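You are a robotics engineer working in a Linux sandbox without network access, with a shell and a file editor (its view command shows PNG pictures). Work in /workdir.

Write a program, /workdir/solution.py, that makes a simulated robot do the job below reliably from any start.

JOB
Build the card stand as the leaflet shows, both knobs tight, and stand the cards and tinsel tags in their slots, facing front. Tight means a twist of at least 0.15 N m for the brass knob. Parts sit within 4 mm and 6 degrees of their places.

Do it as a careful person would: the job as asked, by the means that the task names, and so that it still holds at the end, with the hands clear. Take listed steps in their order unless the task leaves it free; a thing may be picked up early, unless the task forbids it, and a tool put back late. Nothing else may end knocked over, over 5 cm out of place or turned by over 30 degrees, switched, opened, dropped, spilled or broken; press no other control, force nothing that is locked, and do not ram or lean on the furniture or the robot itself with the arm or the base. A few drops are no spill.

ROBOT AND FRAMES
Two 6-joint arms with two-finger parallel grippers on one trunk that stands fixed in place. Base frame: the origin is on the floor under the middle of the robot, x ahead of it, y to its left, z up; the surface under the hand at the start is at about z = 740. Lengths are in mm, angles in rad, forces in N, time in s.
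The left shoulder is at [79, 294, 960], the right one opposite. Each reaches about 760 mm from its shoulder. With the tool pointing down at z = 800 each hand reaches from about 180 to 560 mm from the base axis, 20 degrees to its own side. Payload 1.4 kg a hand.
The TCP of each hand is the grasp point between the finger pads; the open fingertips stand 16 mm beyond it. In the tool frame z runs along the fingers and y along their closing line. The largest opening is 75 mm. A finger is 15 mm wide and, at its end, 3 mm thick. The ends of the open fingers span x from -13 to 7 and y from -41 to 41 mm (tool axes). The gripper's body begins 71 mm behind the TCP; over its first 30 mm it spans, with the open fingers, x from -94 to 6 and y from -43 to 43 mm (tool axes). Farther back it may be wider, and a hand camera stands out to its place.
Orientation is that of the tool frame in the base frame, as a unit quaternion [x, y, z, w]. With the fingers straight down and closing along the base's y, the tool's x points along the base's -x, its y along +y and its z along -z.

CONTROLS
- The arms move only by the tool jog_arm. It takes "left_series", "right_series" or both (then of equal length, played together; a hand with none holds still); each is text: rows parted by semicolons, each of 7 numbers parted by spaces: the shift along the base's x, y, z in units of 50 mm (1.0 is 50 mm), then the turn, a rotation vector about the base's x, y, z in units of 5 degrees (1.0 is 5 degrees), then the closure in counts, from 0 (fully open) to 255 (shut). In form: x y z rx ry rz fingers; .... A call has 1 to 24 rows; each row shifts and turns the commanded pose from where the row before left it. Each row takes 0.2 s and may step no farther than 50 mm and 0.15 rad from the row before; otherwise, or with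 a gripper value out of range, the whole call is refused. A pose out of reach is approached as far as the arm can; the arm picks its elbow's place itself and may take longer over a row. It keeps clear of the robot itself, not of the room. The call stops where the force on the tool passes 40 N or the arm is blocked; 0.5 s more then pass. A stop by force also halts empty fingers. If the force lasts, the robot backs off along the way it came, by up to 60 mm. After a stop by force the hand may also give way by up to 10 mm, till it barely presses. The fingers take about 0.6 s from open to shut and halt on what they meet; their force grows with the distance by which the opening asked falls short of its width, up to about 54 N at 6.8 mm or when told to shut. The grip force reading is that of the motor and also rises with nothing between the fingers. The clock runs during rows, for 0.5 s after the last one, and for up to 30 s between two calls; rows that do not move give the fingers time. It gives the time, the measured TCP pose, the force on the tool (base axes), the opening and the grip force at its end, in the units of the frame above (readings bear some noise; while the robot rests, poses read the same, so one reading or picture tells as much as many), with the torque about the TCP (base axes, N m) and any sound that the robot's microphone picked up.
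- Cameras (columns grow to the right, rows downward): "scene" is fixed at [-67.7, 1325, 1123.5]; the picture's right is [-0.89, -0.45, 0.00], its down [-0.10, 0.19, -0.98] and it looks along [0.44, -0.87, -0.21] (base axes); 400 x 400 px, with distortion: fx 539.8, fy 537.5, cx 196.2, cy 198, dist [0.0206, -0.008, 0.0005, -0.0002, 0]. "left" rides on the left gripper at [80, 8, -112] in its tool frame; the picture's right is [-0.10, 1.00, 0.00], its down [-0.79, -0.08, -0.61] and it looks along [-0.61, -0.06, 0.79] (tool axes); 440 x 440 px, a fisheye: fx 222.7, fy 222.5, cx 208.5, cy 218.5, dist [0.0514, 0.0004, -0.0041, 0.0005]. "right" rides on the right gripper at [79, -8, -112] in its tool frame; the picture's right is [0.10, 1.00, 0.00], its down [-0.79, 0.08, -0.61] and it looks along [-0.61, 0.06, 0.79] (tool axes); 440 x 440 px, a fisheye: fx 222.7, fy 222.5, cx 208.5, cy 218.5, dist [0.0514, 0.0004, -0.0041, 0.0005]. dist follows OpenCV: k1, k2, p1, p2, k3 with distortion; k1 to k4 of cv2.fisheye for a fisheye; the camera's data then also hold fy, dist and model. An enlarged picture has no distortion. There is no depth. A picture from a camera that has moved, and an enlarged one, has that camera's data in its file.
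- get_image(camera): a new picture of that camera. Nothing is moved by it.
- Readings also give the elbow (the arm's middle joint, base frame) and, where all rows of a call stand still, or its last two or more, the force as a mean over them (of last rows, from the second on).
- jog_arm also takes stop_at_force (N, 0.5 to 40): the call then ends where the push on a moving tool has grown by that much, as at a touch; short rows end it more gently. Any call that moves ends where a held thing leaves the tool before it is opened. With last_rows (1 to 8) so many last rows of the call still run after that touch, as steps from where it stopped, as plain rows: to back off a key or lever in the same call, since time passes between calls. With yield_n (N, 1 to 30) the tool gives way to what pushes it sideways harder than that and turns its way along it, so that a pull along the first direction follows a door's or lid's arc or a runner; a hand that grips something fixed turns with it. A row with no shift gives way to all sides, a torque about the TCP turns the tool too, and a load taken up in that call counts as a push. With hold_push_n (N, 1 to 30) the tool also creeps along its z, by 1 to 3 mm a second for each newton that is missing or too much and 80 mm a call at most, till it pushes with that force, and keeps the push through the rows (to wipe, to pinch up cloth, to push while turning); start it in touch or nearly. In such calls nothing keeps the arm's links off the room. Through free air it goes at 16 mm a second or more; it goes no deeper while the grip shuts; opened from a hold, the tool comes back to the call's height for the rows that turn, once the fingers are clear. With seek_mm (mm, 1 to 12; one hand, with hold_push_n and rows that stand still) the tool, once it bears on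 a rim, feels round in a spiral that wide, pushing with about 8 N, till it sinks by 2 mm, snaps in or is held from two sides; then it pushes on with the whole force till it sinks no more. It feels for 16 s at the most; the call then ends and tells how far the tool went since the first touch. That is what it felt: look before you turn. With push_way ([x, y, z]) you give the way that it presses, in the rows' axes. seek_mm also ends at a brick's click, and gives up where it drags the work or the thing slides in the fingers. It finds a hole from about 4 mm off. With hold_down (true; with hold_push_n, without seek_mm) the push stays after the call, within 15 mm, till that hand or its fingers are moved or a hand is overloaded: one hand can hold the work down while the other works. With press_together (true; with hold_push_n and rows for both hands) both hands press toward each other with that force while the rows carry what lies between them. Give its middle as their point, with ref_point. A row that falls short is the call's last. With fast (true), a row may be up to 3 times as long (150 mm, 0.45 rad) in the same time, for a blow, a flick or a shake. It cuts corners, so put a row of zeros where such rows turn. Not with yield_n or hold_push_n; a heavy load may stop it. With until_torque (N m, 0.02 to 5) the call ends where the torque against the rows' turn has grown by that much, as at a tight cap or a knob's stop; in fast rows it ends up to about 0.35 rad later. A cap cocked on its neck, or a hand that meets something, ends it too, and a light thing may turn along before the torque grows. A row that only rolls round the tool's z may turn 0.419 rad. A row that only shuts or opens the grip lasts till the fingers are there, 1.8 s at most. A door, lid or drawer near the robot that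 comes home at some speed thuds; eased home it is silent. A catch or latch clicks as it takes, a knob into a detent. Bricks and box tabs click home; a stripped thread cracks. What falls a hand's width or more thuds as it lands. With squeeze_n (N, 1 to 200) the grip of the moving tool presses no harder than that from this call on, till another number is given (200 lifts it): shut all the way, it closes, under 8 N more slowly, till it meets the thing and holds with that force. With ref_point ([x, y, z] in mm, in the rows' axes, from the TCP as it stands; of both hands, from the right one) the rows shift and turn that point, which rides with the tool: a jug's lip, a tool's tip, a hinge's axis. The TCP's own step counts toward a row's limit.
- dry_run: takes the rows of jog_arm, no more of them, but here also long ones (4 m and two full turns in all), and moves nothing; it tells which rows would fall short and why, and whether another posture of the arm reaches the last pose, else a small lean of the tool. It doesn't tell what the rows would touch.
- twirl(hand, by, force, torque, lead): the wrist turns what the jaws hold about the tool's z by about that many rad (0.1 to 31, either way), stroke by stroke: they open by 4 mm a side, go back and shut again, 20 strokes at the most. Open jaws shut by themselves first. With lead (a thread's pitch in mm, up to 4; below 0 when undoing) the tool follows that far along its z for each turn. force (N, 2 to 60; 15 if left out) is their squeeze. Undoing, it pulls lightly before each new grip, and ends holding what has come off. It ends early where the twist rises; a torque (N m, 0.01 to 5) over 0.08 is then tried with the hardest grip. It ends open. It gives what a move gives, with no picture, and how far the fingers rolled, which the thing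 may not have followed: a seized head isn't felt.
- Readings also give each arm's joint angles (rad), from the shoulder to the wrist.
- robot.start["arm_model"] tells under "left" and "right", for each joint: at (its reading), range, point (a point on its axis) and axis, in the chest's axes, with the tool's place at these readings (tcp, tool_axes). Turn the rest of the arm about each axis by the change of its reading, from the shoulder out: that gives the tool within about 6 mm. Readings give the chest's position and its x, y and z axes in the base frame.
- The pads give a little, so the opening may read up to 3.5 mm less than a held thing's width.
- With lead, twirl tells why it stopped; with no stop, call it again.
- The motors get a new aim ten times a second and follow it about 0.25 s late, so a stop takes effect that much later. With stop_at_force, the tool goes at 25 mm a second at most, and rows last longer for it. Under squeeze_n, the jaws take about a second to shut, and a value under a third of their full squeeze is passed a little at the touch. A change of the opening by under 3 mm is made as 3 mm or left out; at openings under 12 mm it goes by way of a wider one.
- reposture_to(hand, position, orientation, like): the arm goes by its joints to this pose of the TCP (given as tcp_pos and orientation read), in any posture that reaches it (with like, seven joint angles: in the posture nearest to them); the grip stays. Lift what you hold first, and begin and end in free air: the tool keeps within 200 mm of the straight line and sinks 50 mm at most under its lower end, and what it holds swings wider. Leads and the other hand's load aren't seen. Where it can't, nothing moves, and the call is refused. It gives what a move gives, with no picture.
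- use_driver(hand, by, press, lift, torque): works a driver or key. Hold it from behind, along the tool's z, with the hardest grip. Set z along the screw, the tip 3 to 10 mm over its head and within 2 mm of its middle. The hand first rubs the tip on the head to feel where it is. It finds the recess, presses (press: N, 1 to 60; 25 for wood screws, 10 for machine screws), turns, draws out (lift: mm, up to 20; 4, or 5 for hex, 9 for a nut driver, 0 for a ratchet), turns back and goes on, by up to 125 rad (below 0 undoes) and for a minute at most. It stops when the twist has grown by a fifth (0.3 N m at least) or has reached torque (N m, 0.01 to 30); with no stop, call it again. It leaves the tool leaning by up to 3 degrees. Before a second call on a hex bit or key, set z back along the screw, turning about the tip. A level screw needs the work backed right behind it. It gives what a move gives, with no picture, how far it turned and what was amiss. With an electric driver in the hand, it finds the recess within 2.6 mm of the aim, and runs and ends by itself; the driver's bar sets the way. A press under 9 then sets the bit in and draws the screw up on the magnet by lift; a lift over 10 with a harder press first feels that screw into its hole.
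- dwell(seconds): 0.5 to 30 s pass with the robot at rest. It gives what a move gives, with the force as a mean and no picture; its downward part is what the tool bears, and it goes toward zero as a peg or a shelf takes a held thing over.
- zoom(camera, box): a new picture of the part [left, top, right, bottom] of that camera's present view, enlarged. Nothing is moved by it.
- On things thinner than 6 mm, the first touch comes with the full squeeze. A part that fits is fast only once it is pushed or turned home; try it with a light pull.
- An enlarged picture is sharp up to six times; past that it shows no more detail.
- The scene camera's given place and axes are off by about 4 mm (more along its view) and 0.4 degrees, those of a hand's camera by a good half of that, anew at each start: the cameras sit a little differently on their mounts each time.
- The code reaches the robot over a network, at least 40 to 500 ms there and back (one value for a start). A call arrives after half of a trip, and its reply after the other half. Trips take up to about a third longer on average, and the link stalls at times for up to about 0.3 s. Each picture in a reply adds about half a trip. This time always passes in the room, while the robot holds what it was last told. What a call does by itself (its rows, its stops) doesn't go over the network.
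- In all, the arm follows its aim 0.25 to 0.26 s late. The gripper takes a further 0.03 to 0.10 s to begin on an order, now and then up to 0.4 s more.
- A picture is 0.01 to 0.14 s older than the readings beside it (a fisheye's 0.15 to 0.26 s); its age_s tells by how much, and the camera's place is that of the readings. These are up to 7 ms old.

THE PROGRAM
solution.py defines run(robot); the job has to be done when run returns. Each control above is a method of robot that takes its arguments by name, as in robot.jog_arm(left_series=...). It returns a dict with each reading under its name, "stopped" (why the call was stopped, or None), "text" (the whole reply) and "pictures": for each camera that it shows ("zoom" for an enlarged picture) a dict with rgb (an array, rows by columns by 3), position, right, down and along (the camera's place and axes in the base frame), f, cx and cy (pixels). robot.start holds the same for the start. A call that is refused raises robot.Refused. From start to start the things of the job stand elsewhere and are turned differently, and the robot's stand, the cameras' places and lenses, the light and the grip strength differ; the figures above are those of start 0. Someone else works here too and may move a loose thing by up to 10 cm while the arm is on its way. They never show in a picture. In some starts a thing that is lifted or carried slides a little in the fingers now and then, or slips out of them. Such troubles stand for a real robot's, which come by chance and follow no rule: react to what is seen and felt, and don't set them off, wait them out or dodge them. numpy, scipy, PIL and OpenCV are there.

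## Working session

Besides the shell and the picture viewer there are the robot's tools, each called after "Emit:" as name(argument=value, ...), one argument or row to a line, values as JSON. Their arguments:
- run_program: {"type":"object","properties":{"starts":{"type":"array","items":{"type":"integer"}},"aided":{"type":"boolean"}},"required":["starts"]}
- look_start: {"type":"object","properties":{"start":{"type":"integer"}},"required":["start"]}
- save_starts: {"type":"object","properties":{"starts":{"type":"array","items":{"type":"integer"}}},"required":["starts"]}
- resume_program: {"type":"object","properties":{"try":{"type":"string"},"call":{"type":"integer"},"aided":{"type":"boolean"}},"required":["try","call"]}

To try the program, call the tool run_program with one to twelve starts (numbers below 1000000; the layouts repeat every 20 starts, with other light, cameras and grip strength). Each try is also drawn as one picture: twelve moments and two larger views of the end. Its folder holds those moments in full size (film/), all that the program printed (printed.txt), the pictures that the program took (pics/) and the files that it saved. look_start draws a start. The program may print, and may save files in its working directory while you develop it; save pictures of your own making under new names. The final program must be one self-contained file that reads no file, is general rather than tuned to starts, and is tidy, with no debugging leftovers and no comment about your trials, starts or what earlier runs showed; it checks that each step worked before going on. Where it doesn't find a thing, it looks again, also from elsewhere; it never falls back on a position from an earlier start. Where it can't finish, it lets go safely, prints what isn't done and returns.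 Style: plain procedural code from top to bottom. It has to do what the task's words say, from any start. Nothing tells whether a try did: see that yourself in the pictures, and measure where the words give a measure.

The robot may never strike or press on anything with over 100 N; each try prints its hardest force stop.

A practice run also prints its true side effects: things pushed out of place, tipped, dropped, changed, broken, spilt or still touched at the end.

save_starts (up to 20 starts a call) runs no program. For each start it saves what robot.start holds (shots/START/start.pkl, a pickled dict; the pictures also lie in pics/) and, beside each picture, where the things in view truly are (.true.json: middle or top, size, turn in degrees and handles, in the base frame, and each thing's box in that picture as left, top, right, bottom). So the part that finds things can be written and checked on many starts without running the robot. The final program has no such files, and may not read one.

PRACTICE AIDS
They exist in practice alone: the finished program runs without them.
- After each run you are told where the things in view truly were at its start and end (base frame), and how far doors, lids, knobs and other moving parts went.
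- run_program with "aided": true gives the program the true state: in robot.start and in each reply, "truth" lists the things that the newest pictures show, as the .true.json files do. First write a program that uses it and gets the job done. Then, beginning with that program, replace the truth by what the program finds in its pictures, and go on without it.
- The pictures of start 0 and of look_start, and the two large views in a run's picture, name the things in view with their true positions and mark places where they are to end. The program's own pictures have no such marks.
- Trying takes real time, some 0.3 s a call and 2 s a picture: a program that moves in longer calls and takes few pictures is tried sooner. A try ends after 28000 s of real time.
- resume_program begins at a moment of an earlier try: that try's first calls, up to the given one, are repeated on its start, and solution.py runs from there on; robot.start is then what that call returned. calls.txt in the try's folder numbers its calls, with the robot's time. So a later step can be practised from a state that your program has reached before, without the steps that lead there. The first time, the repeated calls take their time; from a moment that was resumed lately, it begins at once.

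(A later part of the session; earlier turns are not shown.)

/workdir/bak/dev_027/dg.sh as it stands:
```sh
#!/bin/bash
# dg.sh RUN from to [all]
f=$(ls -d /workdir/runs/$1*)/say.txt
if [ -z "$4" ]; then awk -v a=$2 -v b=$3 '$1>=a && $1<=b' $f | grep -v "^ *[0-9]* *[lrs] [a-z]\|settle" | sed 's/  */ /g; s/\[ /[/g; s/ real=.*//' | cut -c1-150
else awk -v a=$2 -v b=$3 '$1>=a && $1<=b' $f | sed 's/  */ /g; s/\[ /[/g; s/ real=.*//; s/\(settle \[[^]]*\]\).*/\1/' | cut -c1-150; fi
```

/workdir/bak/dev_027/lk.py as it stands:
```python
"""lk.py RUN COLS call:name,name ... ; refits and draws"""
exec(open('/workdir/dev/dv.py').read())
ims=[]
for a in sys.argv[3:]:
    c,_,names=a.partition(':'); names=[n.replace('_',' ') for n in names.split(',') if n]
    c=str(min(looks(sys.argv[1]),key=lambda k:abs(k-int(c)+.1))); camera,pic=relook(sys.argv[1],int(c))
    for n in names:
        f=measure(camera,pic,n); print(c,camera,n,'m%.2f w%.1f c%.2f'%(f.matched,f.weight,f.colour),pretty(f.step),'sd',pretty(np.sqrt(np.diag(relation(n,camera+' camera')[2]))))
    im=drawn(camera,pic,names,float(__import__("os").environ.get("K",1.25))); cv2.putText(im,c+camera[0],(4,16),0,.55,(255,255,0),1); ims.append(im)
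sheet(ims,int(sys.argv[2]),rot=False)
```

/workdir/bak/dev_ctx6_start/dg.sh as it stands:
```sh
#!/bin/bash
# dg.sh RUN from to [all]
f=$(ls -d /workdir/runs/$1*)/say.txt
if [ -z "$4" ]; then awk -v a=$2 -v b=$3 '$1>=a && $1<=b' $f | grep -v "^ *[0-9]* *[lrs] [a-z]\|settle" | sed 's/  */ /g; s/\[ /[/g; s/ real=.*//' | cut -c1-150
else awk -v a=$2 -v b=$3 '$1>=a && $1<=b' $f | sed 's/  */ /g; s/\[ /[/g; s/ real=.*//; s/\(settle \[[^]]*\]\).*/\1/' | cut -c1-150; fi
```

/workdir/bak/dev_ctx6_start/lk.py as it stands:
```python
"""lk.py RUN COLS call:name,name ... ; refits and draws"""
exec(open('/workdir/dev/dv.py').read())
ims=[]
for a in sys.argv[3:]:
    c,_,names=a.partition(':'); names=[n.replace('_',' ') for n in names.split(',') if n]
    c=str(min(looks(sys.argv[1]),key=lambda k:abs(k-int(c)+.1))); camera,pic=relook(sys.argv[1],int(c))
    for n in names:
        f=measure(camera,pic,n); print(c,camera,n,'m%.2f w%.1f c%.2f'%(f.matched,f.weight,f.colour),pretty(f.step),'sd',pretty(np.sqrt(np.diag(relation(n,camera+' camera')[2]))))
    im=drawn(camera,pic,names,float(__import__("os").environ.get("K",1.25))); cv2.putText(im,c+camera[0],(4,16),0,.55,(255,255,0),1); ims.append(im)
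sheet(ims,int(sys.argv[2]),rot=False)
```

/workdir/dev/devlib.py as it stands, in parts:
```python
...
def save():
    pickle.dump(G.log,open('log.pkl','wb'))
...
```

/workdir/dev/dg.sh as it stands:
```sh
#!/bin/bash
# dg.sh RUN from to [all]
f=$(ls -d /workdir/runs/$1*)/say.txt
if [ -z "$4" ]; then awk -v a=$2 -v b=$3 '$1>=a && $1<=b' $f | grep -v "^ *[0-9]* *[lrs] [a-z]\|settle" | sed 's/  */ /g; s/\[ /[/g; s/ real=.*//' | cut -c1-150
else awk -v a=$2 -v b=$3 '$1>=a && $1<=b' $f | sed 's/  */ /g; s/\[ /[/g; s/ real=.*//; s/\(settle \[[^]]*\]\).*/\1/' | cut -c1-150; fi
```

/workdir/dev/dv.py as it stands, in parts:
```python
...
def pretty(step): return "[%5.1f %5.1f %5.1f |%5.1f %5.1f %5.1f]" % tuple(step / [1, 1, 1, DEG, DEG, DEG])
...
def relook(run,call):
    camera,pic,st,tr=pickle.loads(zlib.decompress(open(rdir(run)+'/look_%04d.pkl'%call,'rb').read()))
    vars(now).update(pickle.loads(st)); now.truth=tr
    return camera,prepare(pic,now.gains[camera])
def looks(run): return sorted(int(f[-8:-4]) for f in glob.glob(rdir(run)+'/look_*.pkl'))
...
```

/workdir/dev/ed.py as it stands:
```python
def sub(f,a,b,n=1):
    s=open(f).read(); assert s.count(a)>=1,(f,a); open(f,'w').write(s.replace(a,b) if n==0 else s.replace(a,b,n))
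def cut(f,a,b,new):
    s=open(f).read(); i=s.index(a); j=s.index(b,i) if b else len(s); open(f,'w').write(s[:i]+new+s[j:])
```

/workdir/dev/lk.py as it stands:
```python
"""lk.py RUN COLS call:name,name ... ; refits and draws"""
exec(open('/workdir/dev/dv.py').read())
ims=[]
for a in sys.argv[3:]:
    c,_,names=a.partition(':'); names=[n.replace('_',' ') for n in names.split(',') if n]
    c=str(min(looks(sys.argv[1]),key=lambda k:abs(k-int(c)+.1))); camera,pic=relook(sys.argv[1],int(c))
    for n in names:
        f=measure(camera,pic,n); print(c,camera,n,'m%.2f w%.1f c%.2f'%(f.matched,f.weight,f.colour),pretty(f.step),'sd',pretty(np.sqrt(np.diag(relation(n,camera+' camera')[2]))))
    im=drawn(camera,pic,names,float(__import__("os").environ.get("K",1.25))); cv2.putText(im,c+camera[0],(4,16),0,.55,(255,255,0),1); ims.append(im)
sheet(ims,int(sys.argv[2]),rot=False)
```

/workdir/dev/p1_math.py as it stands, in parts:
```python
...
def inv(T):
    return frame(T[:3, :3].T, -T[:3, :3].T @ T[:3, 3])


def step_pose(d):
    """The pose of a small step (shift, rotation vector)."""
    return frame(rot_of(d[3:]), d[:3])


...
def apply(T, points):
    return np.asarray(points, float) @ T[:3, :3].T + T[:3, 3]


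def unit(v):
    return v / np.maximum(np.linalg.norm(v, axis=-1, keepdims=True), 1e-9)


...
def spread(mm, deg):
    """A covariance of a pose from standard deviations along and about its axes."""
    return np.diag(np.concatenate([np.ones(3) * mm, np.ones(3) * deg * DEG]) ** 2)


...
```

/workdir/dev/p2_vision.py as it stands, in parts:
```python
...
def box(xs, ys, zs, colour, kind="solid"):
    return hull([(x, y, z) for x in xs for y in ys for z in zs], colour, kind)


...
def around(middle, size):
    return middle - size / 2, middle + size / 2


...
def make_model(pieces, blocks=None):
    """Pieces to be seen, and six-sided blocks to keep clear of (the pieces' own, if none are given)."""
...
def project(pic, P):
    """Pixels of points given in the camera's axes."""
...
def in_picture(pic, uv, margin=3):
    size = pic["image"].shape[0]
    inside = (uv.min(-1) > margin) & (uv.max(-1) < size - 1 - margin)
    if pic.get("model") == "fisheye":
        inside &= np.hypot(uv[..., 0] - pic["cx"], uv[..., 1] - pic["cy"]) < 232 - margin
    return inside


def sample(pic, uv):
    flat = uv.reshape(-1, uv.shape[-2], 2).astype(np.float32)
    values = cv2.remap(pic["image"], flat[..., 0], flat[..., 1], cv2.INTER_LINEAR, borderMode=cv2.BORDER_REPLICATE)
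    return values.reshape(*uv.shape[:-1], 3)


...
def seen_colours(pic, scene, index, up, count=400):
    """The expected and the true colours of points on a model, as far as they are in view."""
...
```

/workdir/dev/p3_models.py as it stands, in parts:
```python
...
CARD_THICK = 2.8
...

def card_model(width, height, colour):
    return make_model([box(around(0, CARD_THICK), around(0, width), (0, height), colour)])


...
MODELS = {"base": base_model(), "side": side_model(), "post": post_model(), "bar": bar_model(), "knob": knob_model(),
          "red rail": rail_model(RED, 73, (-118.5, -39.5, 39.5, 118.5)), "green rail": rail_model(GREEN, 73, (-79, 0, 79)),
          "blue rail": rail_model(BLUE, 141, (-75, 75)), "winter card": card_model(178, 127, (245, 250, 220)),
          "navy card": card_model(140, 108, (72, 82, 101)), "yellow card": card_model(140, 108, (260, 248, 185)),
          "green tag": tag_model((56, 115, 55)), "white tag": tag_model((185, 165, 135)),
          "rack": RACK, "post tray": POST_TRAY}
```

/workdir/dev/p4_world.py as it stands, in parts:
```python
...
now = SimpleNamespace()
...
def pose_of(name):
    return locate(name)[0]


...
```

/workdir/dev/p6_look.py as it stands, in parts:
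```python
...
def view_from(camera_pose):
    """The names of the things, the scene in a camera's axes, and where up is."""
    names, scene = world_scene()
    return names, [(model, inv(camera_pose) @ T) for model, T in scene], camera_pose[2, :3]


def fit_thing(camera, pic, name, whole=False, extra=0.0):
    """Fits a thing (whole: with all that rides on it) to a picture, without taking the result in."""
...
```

```bash
cd /workdir/dev && sed -n '/^def cast/,/^def /p' p2_vision.py | head -32; sed -n 1,4p dv.py; cat > cards.py <<'E'
from dv import *
from PIL import Image
R='027_start5'; ims=[]
for name in ('winter card','navy card','yellow card'):
    c=[]
    for call in looks(R):
        if not (call<12 or 630<call<740 or call>1030): continue
        cam,pic=relook(R,call)
        if name not in now.things: continue
        C=inv(pose_of(cam+' camera'))@pose_of(name); m=MODELS[name]
        P=apply(C,m['blocks'][0,6:,:3]); uv=project(pic,P)
        if not in_picture(pic,uv).all() or P[:,2].min()<0: continue
        v=unit(inv(C)[:3,3]-(0,0,50))
        c.append((np.ptp(uv,axis=0).max(),call,v,uv,pic))
    for kind,f in (('front',lambda v:v[0]<-.5),('back',lambda v:v[0]>.15),('edge',lambda v:abs(v[0])<.15)):
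        g=[x for x in c if f(x[2])]
        if not g: ims.append(np.zeros((260,260,3),np.uint8)); continue
        s,call,v,uv,pic=max(g,key=lambda x:x[0]); print(name,kind,call,v.round(2),s.round())
        mid=uv.mean(0); b=[mid[0]-s*.6,mid[1]-s*.6,mid[0]+s*.6,mid[1]+s*.6]
        ims.append(np.array(Image.fromarray(np.clip(pic['image'],0,255).astype(np.uint8)).crop([int(x) for x in b]).resize((260,260),Image.BICUBIC))[::-1,::-1])
Image.fromarray(np.vstack([np.hstack(ims[i:i+3]) for i in (0,3,6)])).save('../pics/a.png')
E
python3 cards.py
```

```text
def cast(scene, rays, up):
    """What rays from the camera meet in a scene of (model, pose): depth, shaded colour, index."""
    depth, colour, index = np.full(len(rays), 1e5), np.zeros((len(rays), 3)), np.full(len(rays), -1)
    for i, (model, C) in enumerate(scene):
        origin, d = inv(C)[:3, 3], rays @ C[:3, :3] + 1e-12
        a, b = (model["low"] - origin) / d, (model["high"] - origin) / d
        near, far = np.minimum(a, b).max(1), np.maximum(a, b).min(1)
        k = np.flatnonzero((near <= far) & (far > 0) & (near < depth))
        if not len(k):
            continue
        normals = model["planes"][..., :3]
        slope = (d[k] @ normals.reshape(-1, 3).T).reshape(len(k), *normals.shape[:2]) + 3e-11
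        t = -(normals @ origin + model["planes"][..., 3]) / slope
        entry = np.where(slope < 0, t, -1e9)
        first = entry.max(2)
        first[(first > np.where(slope > 0, t, 1e9).min(2)) | (first < 0)] = 1e6
        solid, row = first.argmin(1), np.arange(len(k))
        hit = first[row, solid] < depth[k]
        rise = normals[solid, entry[row, solid].argmax(1)] @ (up @ C[:3, :3])
        shaded = model["colours"][solid] * (1 + model["shade"][solid] * (rise - 1))[:, None]
        depth[k[hit]], colour[k[hit]], index[k[hit]] = first[row, solid][hit], shaded[hit], i
    return depth, colour, index


# ---------------------------------------------------------------- pictures

def prepare(picture, gain=1.0):
import glob,pickle,time,json,sys
for _f in sorted(glob.glob('/workdir/dev/p[1-9]_*.py')): exec(compile(open(_f).read(),_f,'exec'))
from PIL import Image
np.set_printoptions(precision=2,suppress=True,linewidth=170)
winter card front 680 [-0.59  0.56  0.59] 349.0
winter card edge 653 [-0.04  0.63  0.78] 350.0
navy card front 718 [-0.77 -0.51  0.39] 343.0
navy card edge 706 [-0.04  0.1   0.99] 373.0
yellow card front 738 [-0.76  0.51 -0.39] 207.0
yellow card back 735 [0.87 0.44 0.23] 210.0
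yellow card edge 720 [ 0.05 -0.71  0.7 ] 265.0
```

View /workdir/pics/a.png

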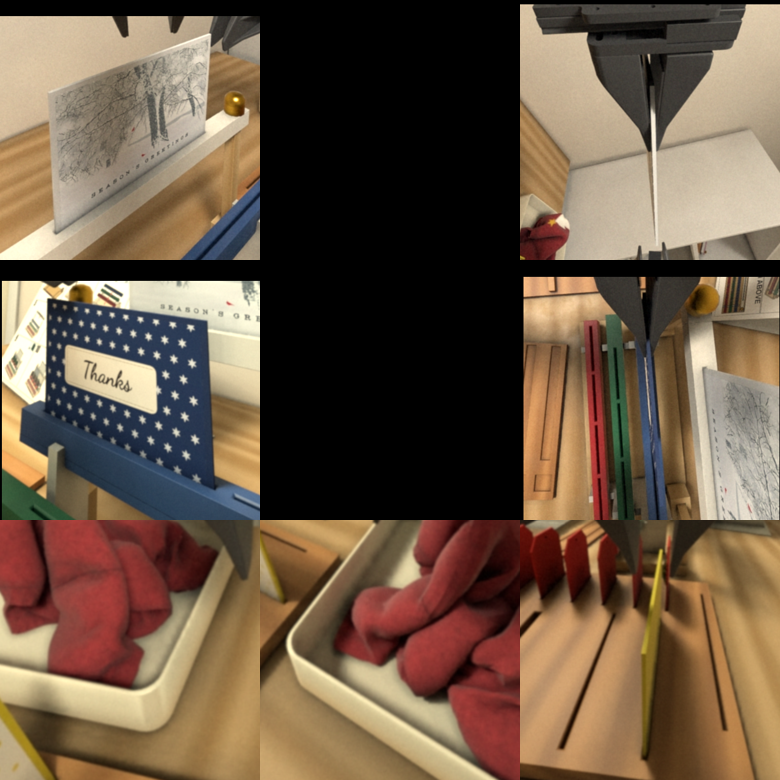

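```bash
cd /workdir/dev && python3 - <<'E'
from ed import *
sub('p3_models.py','''def card_model(width, height, colour):
    return make_model([box(around(0, CARD_THICK), around(0, width), (0, height), colour)])
''','''def card_model(width, height, colour, face=None):
    card, front = box(around(0, CARD_THICK), around(0, width), (0, height), colour), -CARD_THICK / 2
    return make_model([card] + [box((front - 0.05, front), around(0, width), (0, height), face, "mark")] * bool(face), [card])
''')
sub('p3_models.py','card_model(140, 108, (260, 248, 185))','card_model(140, 108, (165, 140, 45), (235, 215, 170))')
E
cat > t.py <<'E'
from dv import *
R='027_start5'
for call in (6,8,10,680,683,720,722,724,726):
    if call not in looks(R): continue
    cam,pic=relook(R,call)
    f=fit_thing(cam,pic,'yellow card',extra=spread(2,1))
    if f.weight<1: continue
    names,scene,up=view_from(pose_of(cam+' camera')); i=names.index('yellow card'); scene[i]=scene[i][0],scene[i][1]@step_pose(f.step)
    e,s=seen_colours(pic,scene,i,up,3000)
    print(call,'m%.2f w%.1f c%.2f'%(f.matched,f.weight,f.colour),pretty(f.step),[(u.round(),np.median(s[(e.round()==u).all(1)],0).round()) for u in np.unique(e.round(),axis=0)][:3])
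E
python3 t.py | sed 's/array//g; s/\.,/,/g; s/\.\]/]/g'; ./dg.sh 027_start5 738 922 | grep -v "doubt\|glide" | cut -c1-100 | head -50
```

```text
8 m0.60 w17.2 c0.66 [ -3.2   0.0  -2.5 |  0.2  -1.5  -0.2] [(([111,  94,  30]), ([72, 61, 36], dtype=float32)), (([155, 142, 112]), ([92, 83, 62], dtype=float32)), (([158, 144, 114]), ([93, 80, 49], dtype=float32))]
720 m0.80 w24.9 c0.89 [  3.8   0.4   0.1 |  0.2  -1.6   0.3] [(([110,  94,  30]), ([114,  89,  22], dtype=float32)), (([112,  95,  31]), ([132, 104,  36], dtype=float32)), (([165, 140,  45]), ([194, 167,  57], dtype=float32))]
722 m0.77 w26.7 c0.88 [  7.6   5.5 -12.3 | -0.5  -0.5  -0.2] [(([111,  94,  30]), ([162, 134,  61], dtype=float32)), (([157, 143, 113]), ([188, 166, 127], dtype=float32)), (([165, 140,  45]), ([158, 132,  42], dtype=float32))]
724 m0.88 w18.4 c0.87 [  6.9  -2.2 -15.5 |  0.4   1.4  -1.2] [(([158, 145, 115]), ([184, 163, 124], dtype=float32)), (([165, 140,  45]), ([119,  92,  40], dtype=float32)), (([235, 215, 170]), ([195, 170,  99], dtype=float32))]
726 m0.61 w13.9 c0.17 [ 12.8   4.8 -19.3 |  1.7   1.0  -0.4] [(([111,  94,  30]), ([118,  93,  62], dtype=float32)), (([112,  95,  31]), ([68, 43, 17], dtype=float32)), (([165, 140,  45]), ([91, 67, 24], dtype=float32))]
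 738 TROUBLE yellow card no grip on the yellow card
 738 == do_step tag 0 t=1936
 740 close_on left tag 0 pad [0. 13. 86.] z [0. -0.5 -0.9]
 745 == insert left tag 0 t=1957
 760 seated? tag 0 [-0.3 -2.1 -1.1 | -0.7 0.2 0.1] [-0.7 -1.5]
 768 TROUBLE tag 0 the tag 0 does not sit right
 768 refind tag 0
 772 == do_step tag 0 t=2012
 772 seated? tag 0 [-0.2 1.0 -0.8 | -0.5 -1.8 0.3] [-0.5 -1.1]
 772 == do_step tag 3 t=2012
 774 close_on right tag 3 pad [0. 0. 87.] z [0. 0.5 -0.9]
 778 == insert right tag 3 t=2027
 795 seated? tag 3 [0.0 1.5 1.6 | 0.6 -0.2 0.4] [1.2 1.9]
 803 TROUBLE tag 3 the tag 3 does not sit right
 803 refind tag 3
 809 == do_step tag 3 t=2096
 809 seated? tag 3 [0.2 -0.2 -0.5 | 0.3 -1.1 0.1] [-0.7 -0.3]
 809 == do_step tag 5 t=2096
 811 close_on right tag 5 pad [0. 0. 87.] z [0. 0.3 -1. ]
 815 == insert right tag 5 t=2110
 834 seated? tag 5 [0.1 0.4 -0.2 | 0.1 -0.2 0.5] [-0.3 -0.1]
 842 TROUBLE tag 5 the tag 5 does not sit right
 842 refind tag 5
 847 == do_step tag 5 t=2180
 847 seated? tag 5 [0.3 -0.7 -1.2 | -0.2 -1.6 -0.3] [-1.1 -1.3]
 847 == do_step tag 1 t=2180
 851 close_on left tag 1 pad [0. 0. 87.] z [0. -0.3 -1. ]
 855 == insert left tag 1 t=2203
 878 seated? tag 1 [-1.8 -7.1 2.1 | -1.6 1.9 0.8] [3.1 1.1]
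 894 seated? tag 1 [0.2 -3.7 3.2 | -2.1 0.3 0.2] [4.5 1.9]
 901 TROUBLE tag 1 the tag 1 does not go in
 902 refind base
 904 == do_step tag 1 t=2342
 904 == insert left tag 1 t=2342
 918 seated? tag 1 [0.0 -3.3 0.5 | -0.9 0.1 0.1] [1.1 -0. ]
 922 seated? tag 1 [0.1 -3.3 -1.0 | 0.3 -4.2 0.4] [-1.1 -0.8]
 922 == do_step tag 2 t=2381
```

```bash
cd /workdir/dev && ./dg.sh 027_start5 738 772 all | grep " tag 0 m" | cut -c1-90; ./dg.sh 027_start5 855 904 | grep glide | cut -c1-90; K=0.7 python3 lk.py 027_start5 4 "764:tag 0,green rail" "766:tag 0,green rail" "768:tag 0,green rail" "878:tag 1,red rail"
```

```text
 740 l tag 0 m0.97 w29.8 c0.46 [0.9 -0.3 0.4 | 0.1 -0.4 -0.3] 
 748 l tag 0 m0.88 w11.2 c0.36 [-0.5 -2.9 1.1 | -0.9 0.2 -0.6] 
 749 r tag 0 m0.84 w32.1 c0.13 [-1.1 -0.4 2.1 | 0.3 0.3 0.3] BAD
 750 r tag 0 m0.86 w23.2 c0.11 [-0.2 0.9 1.3 | 0.8 -0.0 0.9] BAD
 751 r tag 0 m0.86 w23.3 c0.12 [-0.2 0.9 1.2 | 0.8 -0.0 0.9] BAD
 753 l tag 0 m0.88 w12.7 c0.31 [-0.0 0.0 -0.1 | 0.1 0.1 0.0] 
 754 r tag 0 m0.83 w30.5 c0.11 [-0.9 1.2 2.0 | 0.5 0.0 0.7] BAD
 759 l tag 0 m0.83 w 8.3 c0.36 [0.1 -1.3 0.2 | -0.7 -0.1 0.1] 
 760 r tag 0 m0.71 w29.2 c0.13 [-0.2 3.2 2.7 | 0.7 0.0 0.4] BAD
 764 r tag 0 m0.69 w35.6 c0.15 [-0.3 1.8 0.3 | 0.8 -1.4 0.8] BAD
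 766 r tag 0 m0.70 w35.5 c0.14 [-0.4 1.1 -0.0 | 0.6 -0.8 0.6] BAD
 768 r tag 0 m0.71 w36.8 c0.13 [-0.5 1.9 0.4 | 1.0 -1.5 1.0] BAD
 770 l tag 0 m0.79 w34.0 c0.19 [-1.1 4.5 2.4 | 0.3 -1.5 -0.1] BAD
 772 l tag 0 m0.89 w21.1 c0.22 [0.1 3.3 0.5 | 0.2 -1.9 0.3] 
 865 glide [0.5 32.7 10.5 | -4.3 -0.1 -0.0] [15.9 10.5] [0.7, 0.0, 7.3]
 866 glide [2.9 -1.9 25.9 | -0.6 -0.5 0.0] [26.2 25.5] [-0.5, -0.3, -1.9]
 868 glide [2.6 33.0 11.2 | -4.2 -0.4 0.1] [16.4 11.2] [2.5, 0.8, 6.0]
 869 glide [2.8 -2.2 24.6 | -0.4 -0.6 -0.4] [24.8 24.3] [0.3, 1.2, -1.1]
 874 glide [0.4 30.6 6.6 | -4.5 -0.0 -0.1] [12.2 6.6] [-1.7, 0.6, 1.7]
 875 glide [0.7 36.7 5.4 | -0.2 0.1 -0.2] [5.6 5.4] [-2.9, 0.5, -1.7]
 876 glide [0.3 -1.9 0.5 | -0.3 0.1 0.0] [0.6 0.3] [-0.4, 0.9, 1.1]
 879 glide [2.7 -4.6 24.1 | -0.7 -0.3 0.1] [24.5 23.7] [0.1, 0.9, -1.7]
 881 glide [0.0 33.2 10.3 | -4.3 0.1 0.1] [15.6 10.3] [-1.1, 0.7, 5.1]
 882 glide [5.1 -1.7 26.9 | -0.3 -0.6 -0.1] [27.1 26.7] [-1.6, 1.2, -1.0]
 887 glide [3.0 31.6 10.4 | -4.4 -0.8 0.1] [15.9 10.4] [1.2, -0.3, 4.5]
 888 glide [4.6 -2.5 26.4 | -0.5 -0.8 -0.2] [26.7 26.2] [0.3, -0.3, -1.3]
 890 glide [-0.3 31.1 6.6 | -4.4 0.2 0.0] [12. 6.6] [-0.6, 0.7, 2.5]
 891 glide [0.1 35.3 5.2 | -0.4 0.1 0.2] [5.7 5.2] [-2.8, 0.3, -0.5]
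 892 glide [-0.1 -2.0 2.3 | -0.6 0.3 0.2] [2.6 1.9] [-0.5, 0.8, 3.1]
 895 glide [4.1 -5.2 24.8 | -0.7 -0.7 0.0] [25.3 24.4] [0.8, 0.6, -1.7]
 900 glide [-2.3 33.8 9.7 | -4.4 0.3 0.3] [15.2 9.7] [-0.3, 0.8, 3.7]
 901 glide [4.0 -1.3 29.0 | -0.4 -0.8 -0.4] [29.2 28.7] [-0.2, 0.6, -2.0]
764 right tag 0 m0.69 w35.6 c0.15 [ -0.3   1.9   0.3 |  0.8  -1.4   0.8] sd [  1.1   3.9   3.8 |  3.0   2.5   1.0]
764 right green rail m0.80 w36.5 c0.83 [  0.0   0.1  -0.1 | -0.0   0.0   0.1] sd [  0.5   0.4   0.3 |  0.1   0.3   0.1]
766 right tag 0 m0.70 w35.5 c0.13 [  0.2  -1.8  -0.5 |  0.4  -0.8  -0.0] sd [  1.7   4.4   4.9 |  3.6   3.5   1.4]
766 right green rail m0.77 w29.8 c0.83 [  1.5  -1.8  -0.8 | -0.0   0.1  -0.4] sd [  0.5   0.5   0.4 |  0.1   0.3   0.1]
768 right tag 0 m0.71 w36.9 c0.13 [ -1.0   3.3   0.7 |  1.2  -1.5   1.3] sd [  1.9   4.8   5.7 |  4.1   4.3   1.8]
768 right green rail m0.76 w35.4 c0.84 [ -0.6   1.4   0.1 |  0.2   0.1   0.2] sd [  0.6   0.5   0.3 |  0.1   0.3   0.1]
878 right tag 1 m0.79 w27.4 c0.62 [  0.1  -2.0   1.2 | -1.1   0.1  -0.0] sd [  0.5   1.3   0.3 |  0.6   0.2   0.2]
878 right red rail m0.74 w48.4 c0.80 [  2.0   3.7  -0.4 |  0.1  -2.1  -0.4] sd [  0.8   1.5   0.7 |  0.2   0.7   0.2]
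```

View /workdir/pics/a.png

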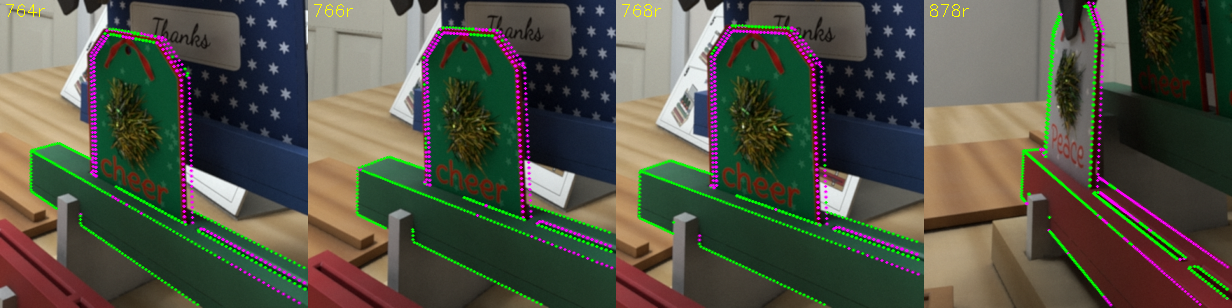

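```bash
cd /workdir/dev && cat > t.py <<'E'
from dv import *
R='027_start5'
ims=[]
for call,name in ((740,'tag 0'),(764,'tag 0'),(772,'tag 0'),(809,'tag 3'),(851,'tag 1'),(922,'tag 1'),(1007,'tag 2'),(1039,'tag 4')):
    if call not in looks(R): continue
    cam,pic=relook(R,call)
    f=fit_thing(cam,pic,name,extra=spread(2,1))
    names,scene,up=view_from(pose_of(cam+' camera')); i=names.index(name); scene[i]=scene[i][0],scene[i][1]@step_pose(f.step)
    e,s=seen_colours(pic,scene,i,up,3000)
    u,c=np.unique((e/20).round(),axis=0,return_counts=True)
    print(call,name,'m%.2f c%.2f'%(f.matched,f.colour),[(e[((e/20).round()==x).all(1)].mean(0).round(),np.median(s[((e/20).round()==x).all(1)],0).round()) for x in u[np.argsort(-c)[:2]]])
    if call in (764,772,922):
        C=scene[i][1]; y,z=np.meshgrid(np.arange(45,-45,-.25),np.arange(108,0,-.25))
        P=apply(C,np.stack([0*y-1.4,y,z],-1).reshape(-1,3)); im=sample(pic,project(pic,P)[None])[0].reshape(*y.shape,3).clip(0,255).astype(np.uint8)
        im[::6,[int(4*9.5),int(4*80.5)]]=255; im[[4*9,4*25],::6]=255; im[4*96,::6]=255
        ims.append(im)
Image.fromarray(np.hstack(ims)).save('../pics/a.png')
print([t for t in now.truth if 'tag' in str(t)][:1])
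E
python3 t.py | sed 's/array//g; s/\.,/,/g; s/\.\]/]/g; s/, dtype=float32//g; s/  */ /g' | cut -c1-400
```

```text
740 tag 0 m0.91 c0.44 [(([133, 47, 30]), ([169, 38, 26])), (([179, 63, 40]), ([152, 38, 24]))]
764 tag 0 m0.69 c0.16 [(([36, 75, 36]), ([25, 97, 45])), (([130, 46, 29]), ([143, 55, 26]))]Traceback (most recent call last):
  File "/workdir/dev/t.py", line 14, in <module>
    P=apply(C,np.stack([0*y-1.4,y,z],-1).reshape(-1,3)); im=sample(pic,project(pic,P)[None])[0].reshape(*y.shape,3).clip(0,255).astype(np.uint8)
                                                            ~~~~~~^^^^^^^^^^^^^^^^^^^^^^^^^^
  File "/workdir/dev/p2_vision.py", line 106, in sample
    values = cv2.remap(pic["image"], flat[..., 0], flat[..., 1], cv2.INTER_LINEAR, borderMode=cv2.BORDER_REPLICATE)
cv2.error: OpenCV(4.12.0) /io/opencv/modules/imgproc/src/imgwarp.cpp:1713: error: (-215:Assertion failed) dst.cols < SHRT_MAX && dst.rows < SHRT_MAX && src.cols < SHRT_MAX && src.rows < SHRT_MAX in function 'remap'
```

View /workdir/pics/a.png

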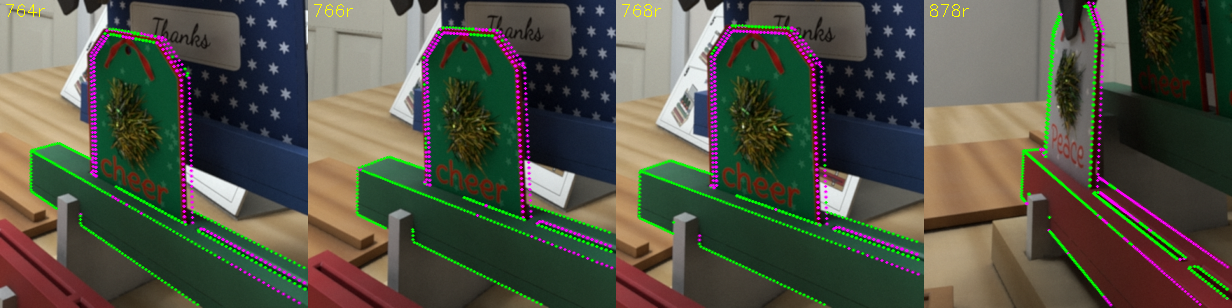

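```bash
cd /workdir/dev && sed -i 's/im=sample(pic,project(pic,P)\[None\])\[0\].reshape(\*y.shape,3)/im=sample(pic,project(pic,P).reshape(*y.shape,2))/' t.py && python3 t.py | sed 's/array//g; s/\.,/,/g; s/\.\]/]/g; s/, dtype=float32//g; s/  */ /g' | cut -c1-400
```

```text
740 tag 0 m0.91 c0.44 [(([133, 47, 30]), ([169, 38, 26])), (([179, 63, 40]), ([152, 38, 24]))]
764 tag 0 m0.69 c0.16 [(([36, 75, 36]), ([25, 97, 45])), (([130, 46, 29]), ([143, 55, 26]))]
772 tag 0 m0.89 c0.22 [(([36, 75, 36]), ([18, 46, 19])), (([130, 45, 29]), ([60, 36, 22]))]
809 tag 3 m0.89 c0.32 [(([36, 75, 36]), ([53, 92, 45])), (([130, 45, 29]), ([92, 81, 46]))]
851 tag 1 m0.96 c0.55 [(([134, 47, 30]), ([140, 30, 19])), (([180, 63, 40]), ([193, 47, 36]))]
922 tag 1 m0.75 c0.55 [(([121, 108, 89]), ([146, 112, 88])), (([131, 46, 30]), ([134, 63, 49]))]
1007 tag 2 m0.87 c0.45 [(([121, 108, 88]), ([142, 100, 74])), (([136, 47, 30]), ([75, 24, 14]))]
1039 tag 4 m0.78 c0.58 [(([121, 108, 88]), ([133, 97, 80])), (([130, 46, 29]), ([134, 64, 50]))]
[{'name': 'tinsel tag', 'centre': [357.0, 213.0, 835.0], 'size': [71.0, 10.0, 99.0], 'yaw': -89.0, 'tilt': 3, 'foot_top_z': [786.0, 885.0]}]
```

View /workdir/pics/a.png

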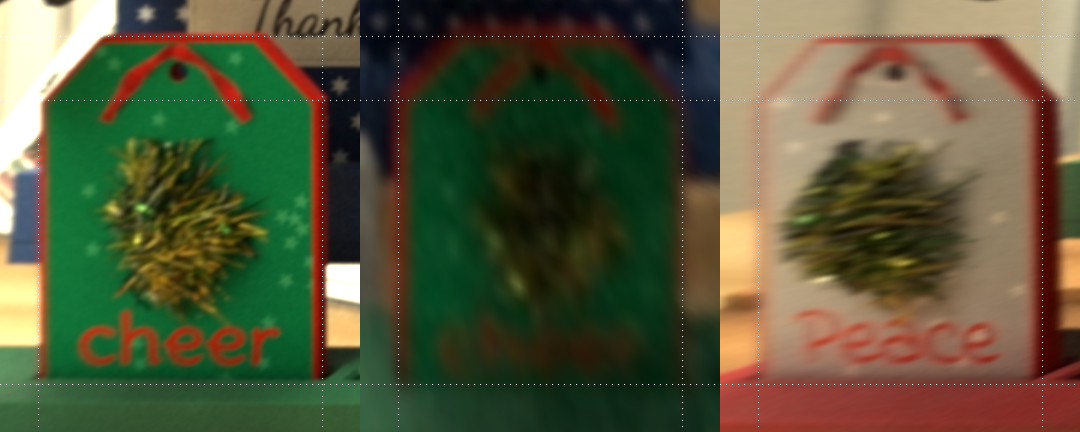

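```bash
cd /workdir/dev && cat > t.py <<'E'
from dv import *
R='027_start5'; seen={}
for call in looks(R)[-40:]:
    cam,pic=relook(R,call)
    for t in now.truth:
        if t['centre'][1]>-100 and t['centre'][0]>330: seen[(t['name'],round(t['centre'][1]/30),round(t['centre'][2]/20))]=t
for k,t in sorted(seen.items()):
    if t['centre'][2]<990 and ('rail' in k[0] or 'tag' in k[0] or 'base' in k[0]): print(t['name'],t['centre'],t['size'],t['yaw'],t.get('tilt'))
ims=[]
for call,name in ((66,'red rail'),(68,'red rail'),(738,'red rail'),(706,'red rail'),(706,'green rail'),(706,'blue rail'),(858,'red rail'),(859,'red rail')):
    if call not in looks(R): continue
    cam,pic=relook(R,call)
    f=fit_thing(cam,pic,name,extra=spread(2,1)); print(call,name,f.matched,f.weight)
    if f.weight<10: continue
    C=inv(pose_of(cam+' camera'))@pose_of(name)@step_pose(f.step); y,x=np.meshgrid(np.arange(175,-175,-1/3),np.arange(15,-15,-1/3))
    im=sample(pic,project(pic,apply(C,np.stack([x,y,0*y+26],-1).reshape(-1,3))).reshape(*y.shape,2)).clip(0,255).astype(np.uint8)
    L,ms={'red rail':(73,(-118.5,-39.5,39.5,118.5)),'green rail':(73,(-79,0,79)),'blue rail':(141,(-75,75))}[name]
    im[::4,[int(3*(175-v)) for v in [165,-165]+[m+s*L/2 for m in ms for s in (-1,1)]]]=255; ims.append(im)
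Image.fromarray(np.vstack(ims)).save('../pics/a.png')
E
python3 t.py
```

```text
blue rail [445.0, 97.0, 863.0] [330.0, 22.0, 26.0] -89.0 0
green rail [405.0, 96.0, 825.0] [330.0, 22.0, 26.0] -89.0 0
red rail [365.0, 95.0, 787.0] [330.0, 22.0, 26.0] -89.0 0
stand base [423.0, 97.0, 768.0] [340.0, 170.0, 56.0] -89.0 0
tinsel tag [360.0, -24.0, 835.0] [71.0, 10.0, 99.0] -89.0 3
tinsel tag [361.0, -23.0, 854.0] [71.0, 10.0, 99.0] -89.0 5
tinsel tag [399.0, 17.0, 873.0] [71.0, 10.0, 99.0] -89.0 3
tinsel tag [359.0, 56.0, 835.0] [71.0, 10.0, 99.0] -89.0 3
tinsel tag [359.0, 54.0, 856.0] [71.0, 10.0, 99.0] -89.0 5
tinsel tag [355.0, 59.0, 870.0] [71.0, 10.0, 99.0] -88.0 4
tinsel tag [399.0, 96.0, 873.0] [71.0, 10.0, 99.0] -89.0 3
tinsel tag [358.0, 135.0, 835.0] [71.0, 10.0, 99.0] -89.0 3
tinsel tag [357.0, 135.0, 856.0] [71.0, 10.0, 99.0] -89.0 7
tinsel tag [358.0, 136.0, 835.0] [71.0, 10.0, 99.0] -89.0 3
tinsel tag [363.0, 137.0, 857.0] [71.0, 10.0, 99.0] -89.0 4
tinsel tag [362.0, 137.0, 870.0] [71.0, 10.0, 99.0] -89.0 1
tinsel tag [398.0, 176.0, 873.0] [71.0, 10.0, 99.0] -89.0 3
tinsel tag [357.0, 213.0, 835.0] [71.0, 10.0, 99.0] -89.0 3
66 red rail 0.0 0
68 red rail 0.9647380106025526 46.3154517541092
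738 red rail 0.0 0
706 red rail 0.8689161800620712 51.24997747659671
706 green rail 0.9479862129575882 50.24834289954273
706 blue rail 0.9608240676572225 25.621022524518683
858 red rail 0.8869817496805354 31.70146983564359
859 red rail 0.805397397994873 62.63172501407793
```

View /workdir/pics/a.png

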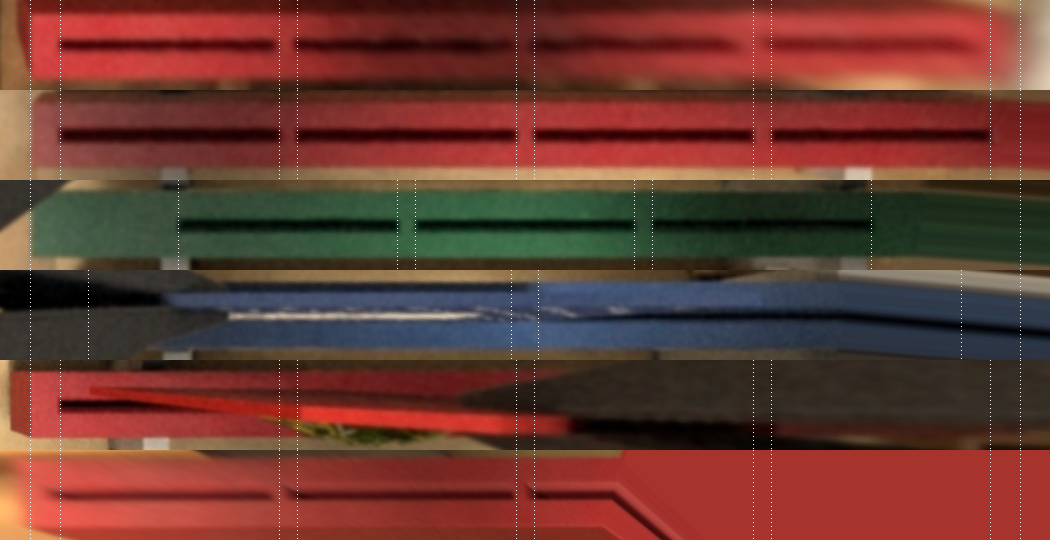

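```bash
cd /workdir/dev && cat ed.py | head -20; cat p4_world.py | sed -n '/^def begin/,$p' | head -130; cat harness.py | head -103 | cut -c1-170
```

```text
def sub(f,a,b,n=1):
    s=open(f).read(); assert s.count(a)>=1,(f,a); open(f,'w').write(s.replace(a,b) if n==0 else s.replace(a,b,n))
def cut(f,a,b,new):
    s=open(f).read(); i=s.index(a); j=s.index(b,i) if b else len(s); open(f,'w').write(s[:i]+new+s[j:])
def begin(robot):
    now.robot, now.reply, now.cov, now.things, now.arms = robot, robot.start, np.zeros((0, 0)), {}, {}
    now.rng, now.furniture = np.random.default_rng(0), [(TABLE, np.eye(4)), (TRUNK, np.eye(4))]
    now.meetings, now.whim = {hand: [] for hand in HANDS}, 0.0
    now.lenses = {camera: prepare(picture) for camera, picture in robot.start["pictures"].items()}
    now.gains = {camera: np.ones(3) for camera in now.lenses}
    for hand in HANDS:
        now.arms[hand] = SimpleNamespace(error=np.zeros(len(ARM_SPREAD)), at=add_state(np.diag(ARM_SPREAD ** 2)),
                                         aim=read_pose(hand), sag=np.zeros(6), going=np.zeros(6), opening=75.0, held=None)
        mount = inv(read_pose(hand)) @ now.lenses[hand]["pose"]
        add_thing(hand + " camera", None, hand, mount, spread(1.5, 0.25))
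    add_thing("scene camera", None, None, now.lenses["scene"]["pose"], spread(5, 0.5))


def arm_truth(hand, q):
    """Where the tool truly is at these readings, and its step for each of the arm's errors."""
    error = now.arms[hand].error
    T, points, axes = arm_chain(hand, q)
    middles = [points[0], (points[1] + points[2]) / 2, (points[2] + points[3]) / 2, (points[3] + points[4]) / 2,
               points[4], apply(T, (-44, 0, -115))]
    mass = np.array([0, 1.4, 1.0, 0.45, 0.4, 0.7])
    torque = np.array([np.cross(mass[j:] @ (middles[j:] - points[j]), (0, 0, -0.00981)) @ axes[j] for j in range(6)])
    q = q + error[:6] + error[6:12] * torque
    T, J = arm_pose(hand, q), arm_jacobian(hand, q)
    forearm = turn_z(-SIDE[hand] * q[0] / DEG) @ turn_y((q[1] + q[2]) / DEG)
    slope = np.hstack([J, J * torque, adjoint(inv(T) @ shift(*points[0])), adjoint(inv(T) @ forearm)[:, :3], np.eye(6)])
    return T @ step_pose(slope[:, 12:] @ error[12:]), slope


def locate(name):
    """The pose of a thing or hand, and its step for each entry of the filter's state."""
    slope = np.zeros((6, len(now.cov)))
    if name is None:
        return np.eye(4), slope
    if name in HANDS:
        q = read_joints(name)
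        T, slope[:, now.arms[name].at] = arm_truth(name, q)
        return T @ inv(arm_pose(name, q)) @ read_pose(name), slope
    thing = now.things[name]
    T, slope = locate(thing.parent)
    slope = adjoint(inv(thing.pose)) @ slope
    slope[:, thing.at] = np.eye(6)
    return T @ thing.pose, slope


def pose_of(name):
    return locate(name)[0]


def relation(name, other):
    """The pose of a thing as seen from another, with its slope and covariance."""
    (T, slope), (origin, origin_slope) = locate(name), locate(other)
    T = inv(origin) @ T
    slope = slope - adjoint(inv(T)) @ origin_slope
    return T, slope, slope @ now.cov @ slope.T


def correct(slope, step, information):
    """Takes in a measured step; information is the inverse of its covariance and may be singular."""
    gain = now.cov @ slope.T @ np.linalg.solve(np.eye(6) + information @ slope @ now.cov @ slope.T, information)
    change = gain @ step
    now.cov -= gain @ slope @ now.cov
    now.cov = (now.cov + now.cov.T) / 2
    for arm in now.arms.values():
        arm.error += change[arm.at]
    for thing in now.things.values():
        thing.pose = thing.pose @ step_pose(change[thing.at])


def loosen(name, cov):
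    """The thing may have moved by this much along and about its own axes."""
    at = now.things[name].at
    now.cov[at, at] += cov


def play_of(name):
    """How a thing may move unnoticed: in the fingers, on the table, or in its slot."""
    thing = now.things[name]
    if thing.parent in HANDS:
        turn = adjoint(inv(thing.pose) @ PAD)
        return turn @ spread((2, 0.05, 2), (0.05, 4, 0.05)) @ turn.T
    if thing.parent is None:
        turn = adjoint(inv(frame(thing.pose[:3, :3])))
        return turn @ spread((4, 4, 0.1 if thing.kind == "base" else 4), (0.02, 0.02, 1.2) if thing.kind == "base" else 1.5) @ turn.T
    return spread((1, 2, 3), (2, 2.5, 1))


def attach(name, parent):
    """The thing rides on another parent from now on."""
    thing = now.things[name]
    thing.pose, slope, _ = relation(name, parent)
    thing.parent = parent
    now.cov[thing.at] = slope @ now.cov
    now.cov[:, thing.at] = now.cov @ slope.T


def put(name, parent, pose, cov):
    """Forgets where the thing was."""
    thing = now.things[name]
    thing.parent, thing.pose = parent, pose
    now.cov[thing.at] = now.cov[:, thing.at] = 0
    now.cov[thing.at, thing.at] = cov


def arm_moved(hand, turned):
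    """The part of the arm's error that no model explains drifts as the joints turn."""
    arm = now.arms[hand]
    keep, rest = np.exp(-turned / 0.5), slice(arm.at.stop - 6, arm.at.stop)
    arm.error[-6:] *= keep
    now.cov[rest] *= keep
    now.cov[:, rest] *= keep
    now.cov[rest, rest] += np.diag(ARM_SPREAD[-6:] ** 2) * (1 - keep ** 2) + spread(0.25, 0.05) * (turned > 0)


def riders(name):
    """The thing and all that rides on it."""
    return [name] + [n for child, thing in now.things.items() if thing.parent == name and thing.kind for n in riders(child)]


def arm_links(hand, q, opening):
    """The arm's models and their poses at true joint angles."""
    T, points, _ = arm_chain(hand, q)
    mount, plane = shift(*now.arms[hand].error[12:15]), turn_z(-SIDE[hand] * q[0] / DEG)
    links = [(hand_model(round(opening)), mount @ T)]
    for model, j in ((WRIST, 3), (FOREARM_LINK, 2), (UPPER_LINK, 1)):
        links.append((model, mount @ shift(*points[j]) @ plane @ turn_y(q[1:j + 1].sum() / DEG)))
    return links


def joints_for(hand, T):


# ================================================================ development harness
import pickle, base64, zlib, time, traceback
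np.set_printoptions(precision=1, suppress=True, linewidth=170)
DEV = SimpleNamespace(calls=0, pics=0, shot=0, truth=None, log=[], t0=time.time())
TRUE_NAMES = {"stand base": "base", "stepped side": "side", "top bar": "bar", "tinsel tag": "tag"}


class Spy:
    def __init__(self, robot):
        self.robot, self.start, self.Refused = robot, robot.start, robot.Refused

    def __getattr__(self, name):
        def call(**kw):
            r = getattr(self.robot, name)(**kw)
            DEV.calls += 1
            DEV.pics += name in ("zoom", "get_image")
            if r.get("truth") and name in ("zoom", "get_image"):
                DEV.truth = r["truth"]
            if r.get("stopped"):
                say("STOPPED", r["stopped"])
            DEV.log.append((DEV.calls, name, kw, {k: v for k, v in r.items() if k != "pictures"}))
            return r
        return call


def say(*a):
    print("%4d" % DEV.calls, *a, file=open("say.txt", "a"))


def pretty(step):
    return "[%5.1f %5.1f %5.1f |%5.1f %5.1f %5.1f]" % tuple(step / [1, 1, 1, DEG, DEG, DEG])


def freeze():
    d = {k: v for k, v in vars(now).items() if k not in ("robot", "lenses")}
    d["reply"] = {k: v for k, v in now.reply.items() if k not in ("pictures", "truth")}
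    d["lenses"] = {c: dict({k: v for k, v in l.items() if k not in ("rgb", "image")}, image=np.zeros((l["image"].shape[0], 1))) for c, l in now.lenses.items()}
    return pickle.dumps(d)


def checkpoint(label):
    open("state_%04d.pkl" % DEV.calls, "wb").write(freeze())
    say("==", label, "t=%.0f real=%.0f pics=%d" % (now.reply["time_s"], time.time() - DEV.t0, DEV.pics), "cpu=%.0f" % time.process_time())


_measure, _take_picture = measure, take_picture


def take_picture(camera, *a, **k):
    pic = _take_picture(camera, *a, **k)
    pic["call"] = DEV.calls
    open("look_%04d.pkl" % DEV.calls, "wb").write(zlib.compress(pickle.dumps((camera, {k: v for k, v in pic.items() if k != "image"}, freeze(), DEV.truth)), 1))
    return pic


def measure(camera, pic, name, *a, **k):
    fit = _measure(camera, pic, name, *a, **k)
    if VERBOSE or not fit.good:
        say("   %s %-11s m%.2f w%4.1f c%.2f %s %s" % (camera[0], name, fit.matched, fit.weight, fit.colour, pretty(fit.step), "" if fit.good else "BAD"))
    return fit


def traced(name, show=lambda *a: ""):
    inner = globals()[name]

    def outer(*a, **k):
        if name in CHECKPOINTS:
            checkpoint(name + " " + str(show(*a)))
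        else:
            say(" ", name, show(*a))
        return inner(*a, **k)
    globals()[name] = outer


CHECKPOINTS = ("do_step", "insert", "screw_on")
traced("do_step", lambda s, *a: s.name)
traced("insert", lambda h, s, *a: h + " " + s.name)
traced("refind", lambda n: n)
traced("slide", lambda n, g, w, s, goals: "%s %s" % (n, [T[:2, 3] for T in goals]))
traced("hand_over", lambda h, *a: h)
traced("close_on", lambda h, n, g, *a: "%s %s pad %s z %s" % (h, n, (g.pose @ PAD)[:3, 3], g.pose[:3, 2].round(2)))
_run = run


def run(robot):
    spy = Spy(robot)
    try:
        if STATE:
            vars(now).update(pickle.loads(zlib.decompress(base64.b64decode(STATE))))
            now.robot, DEV.calls = spy, FIRST_CALL
            experiment()
        elif FRESH:
            begin(spy)
            experiment()
        else:
            _run(spy)
    except Exception:
        say(traceback.format_exc())
        print(traceback.format_exc()[-120:])
    checkpoint("end")
    pickle.dump(DEV.log, open("log.pkl", "wb"))
```

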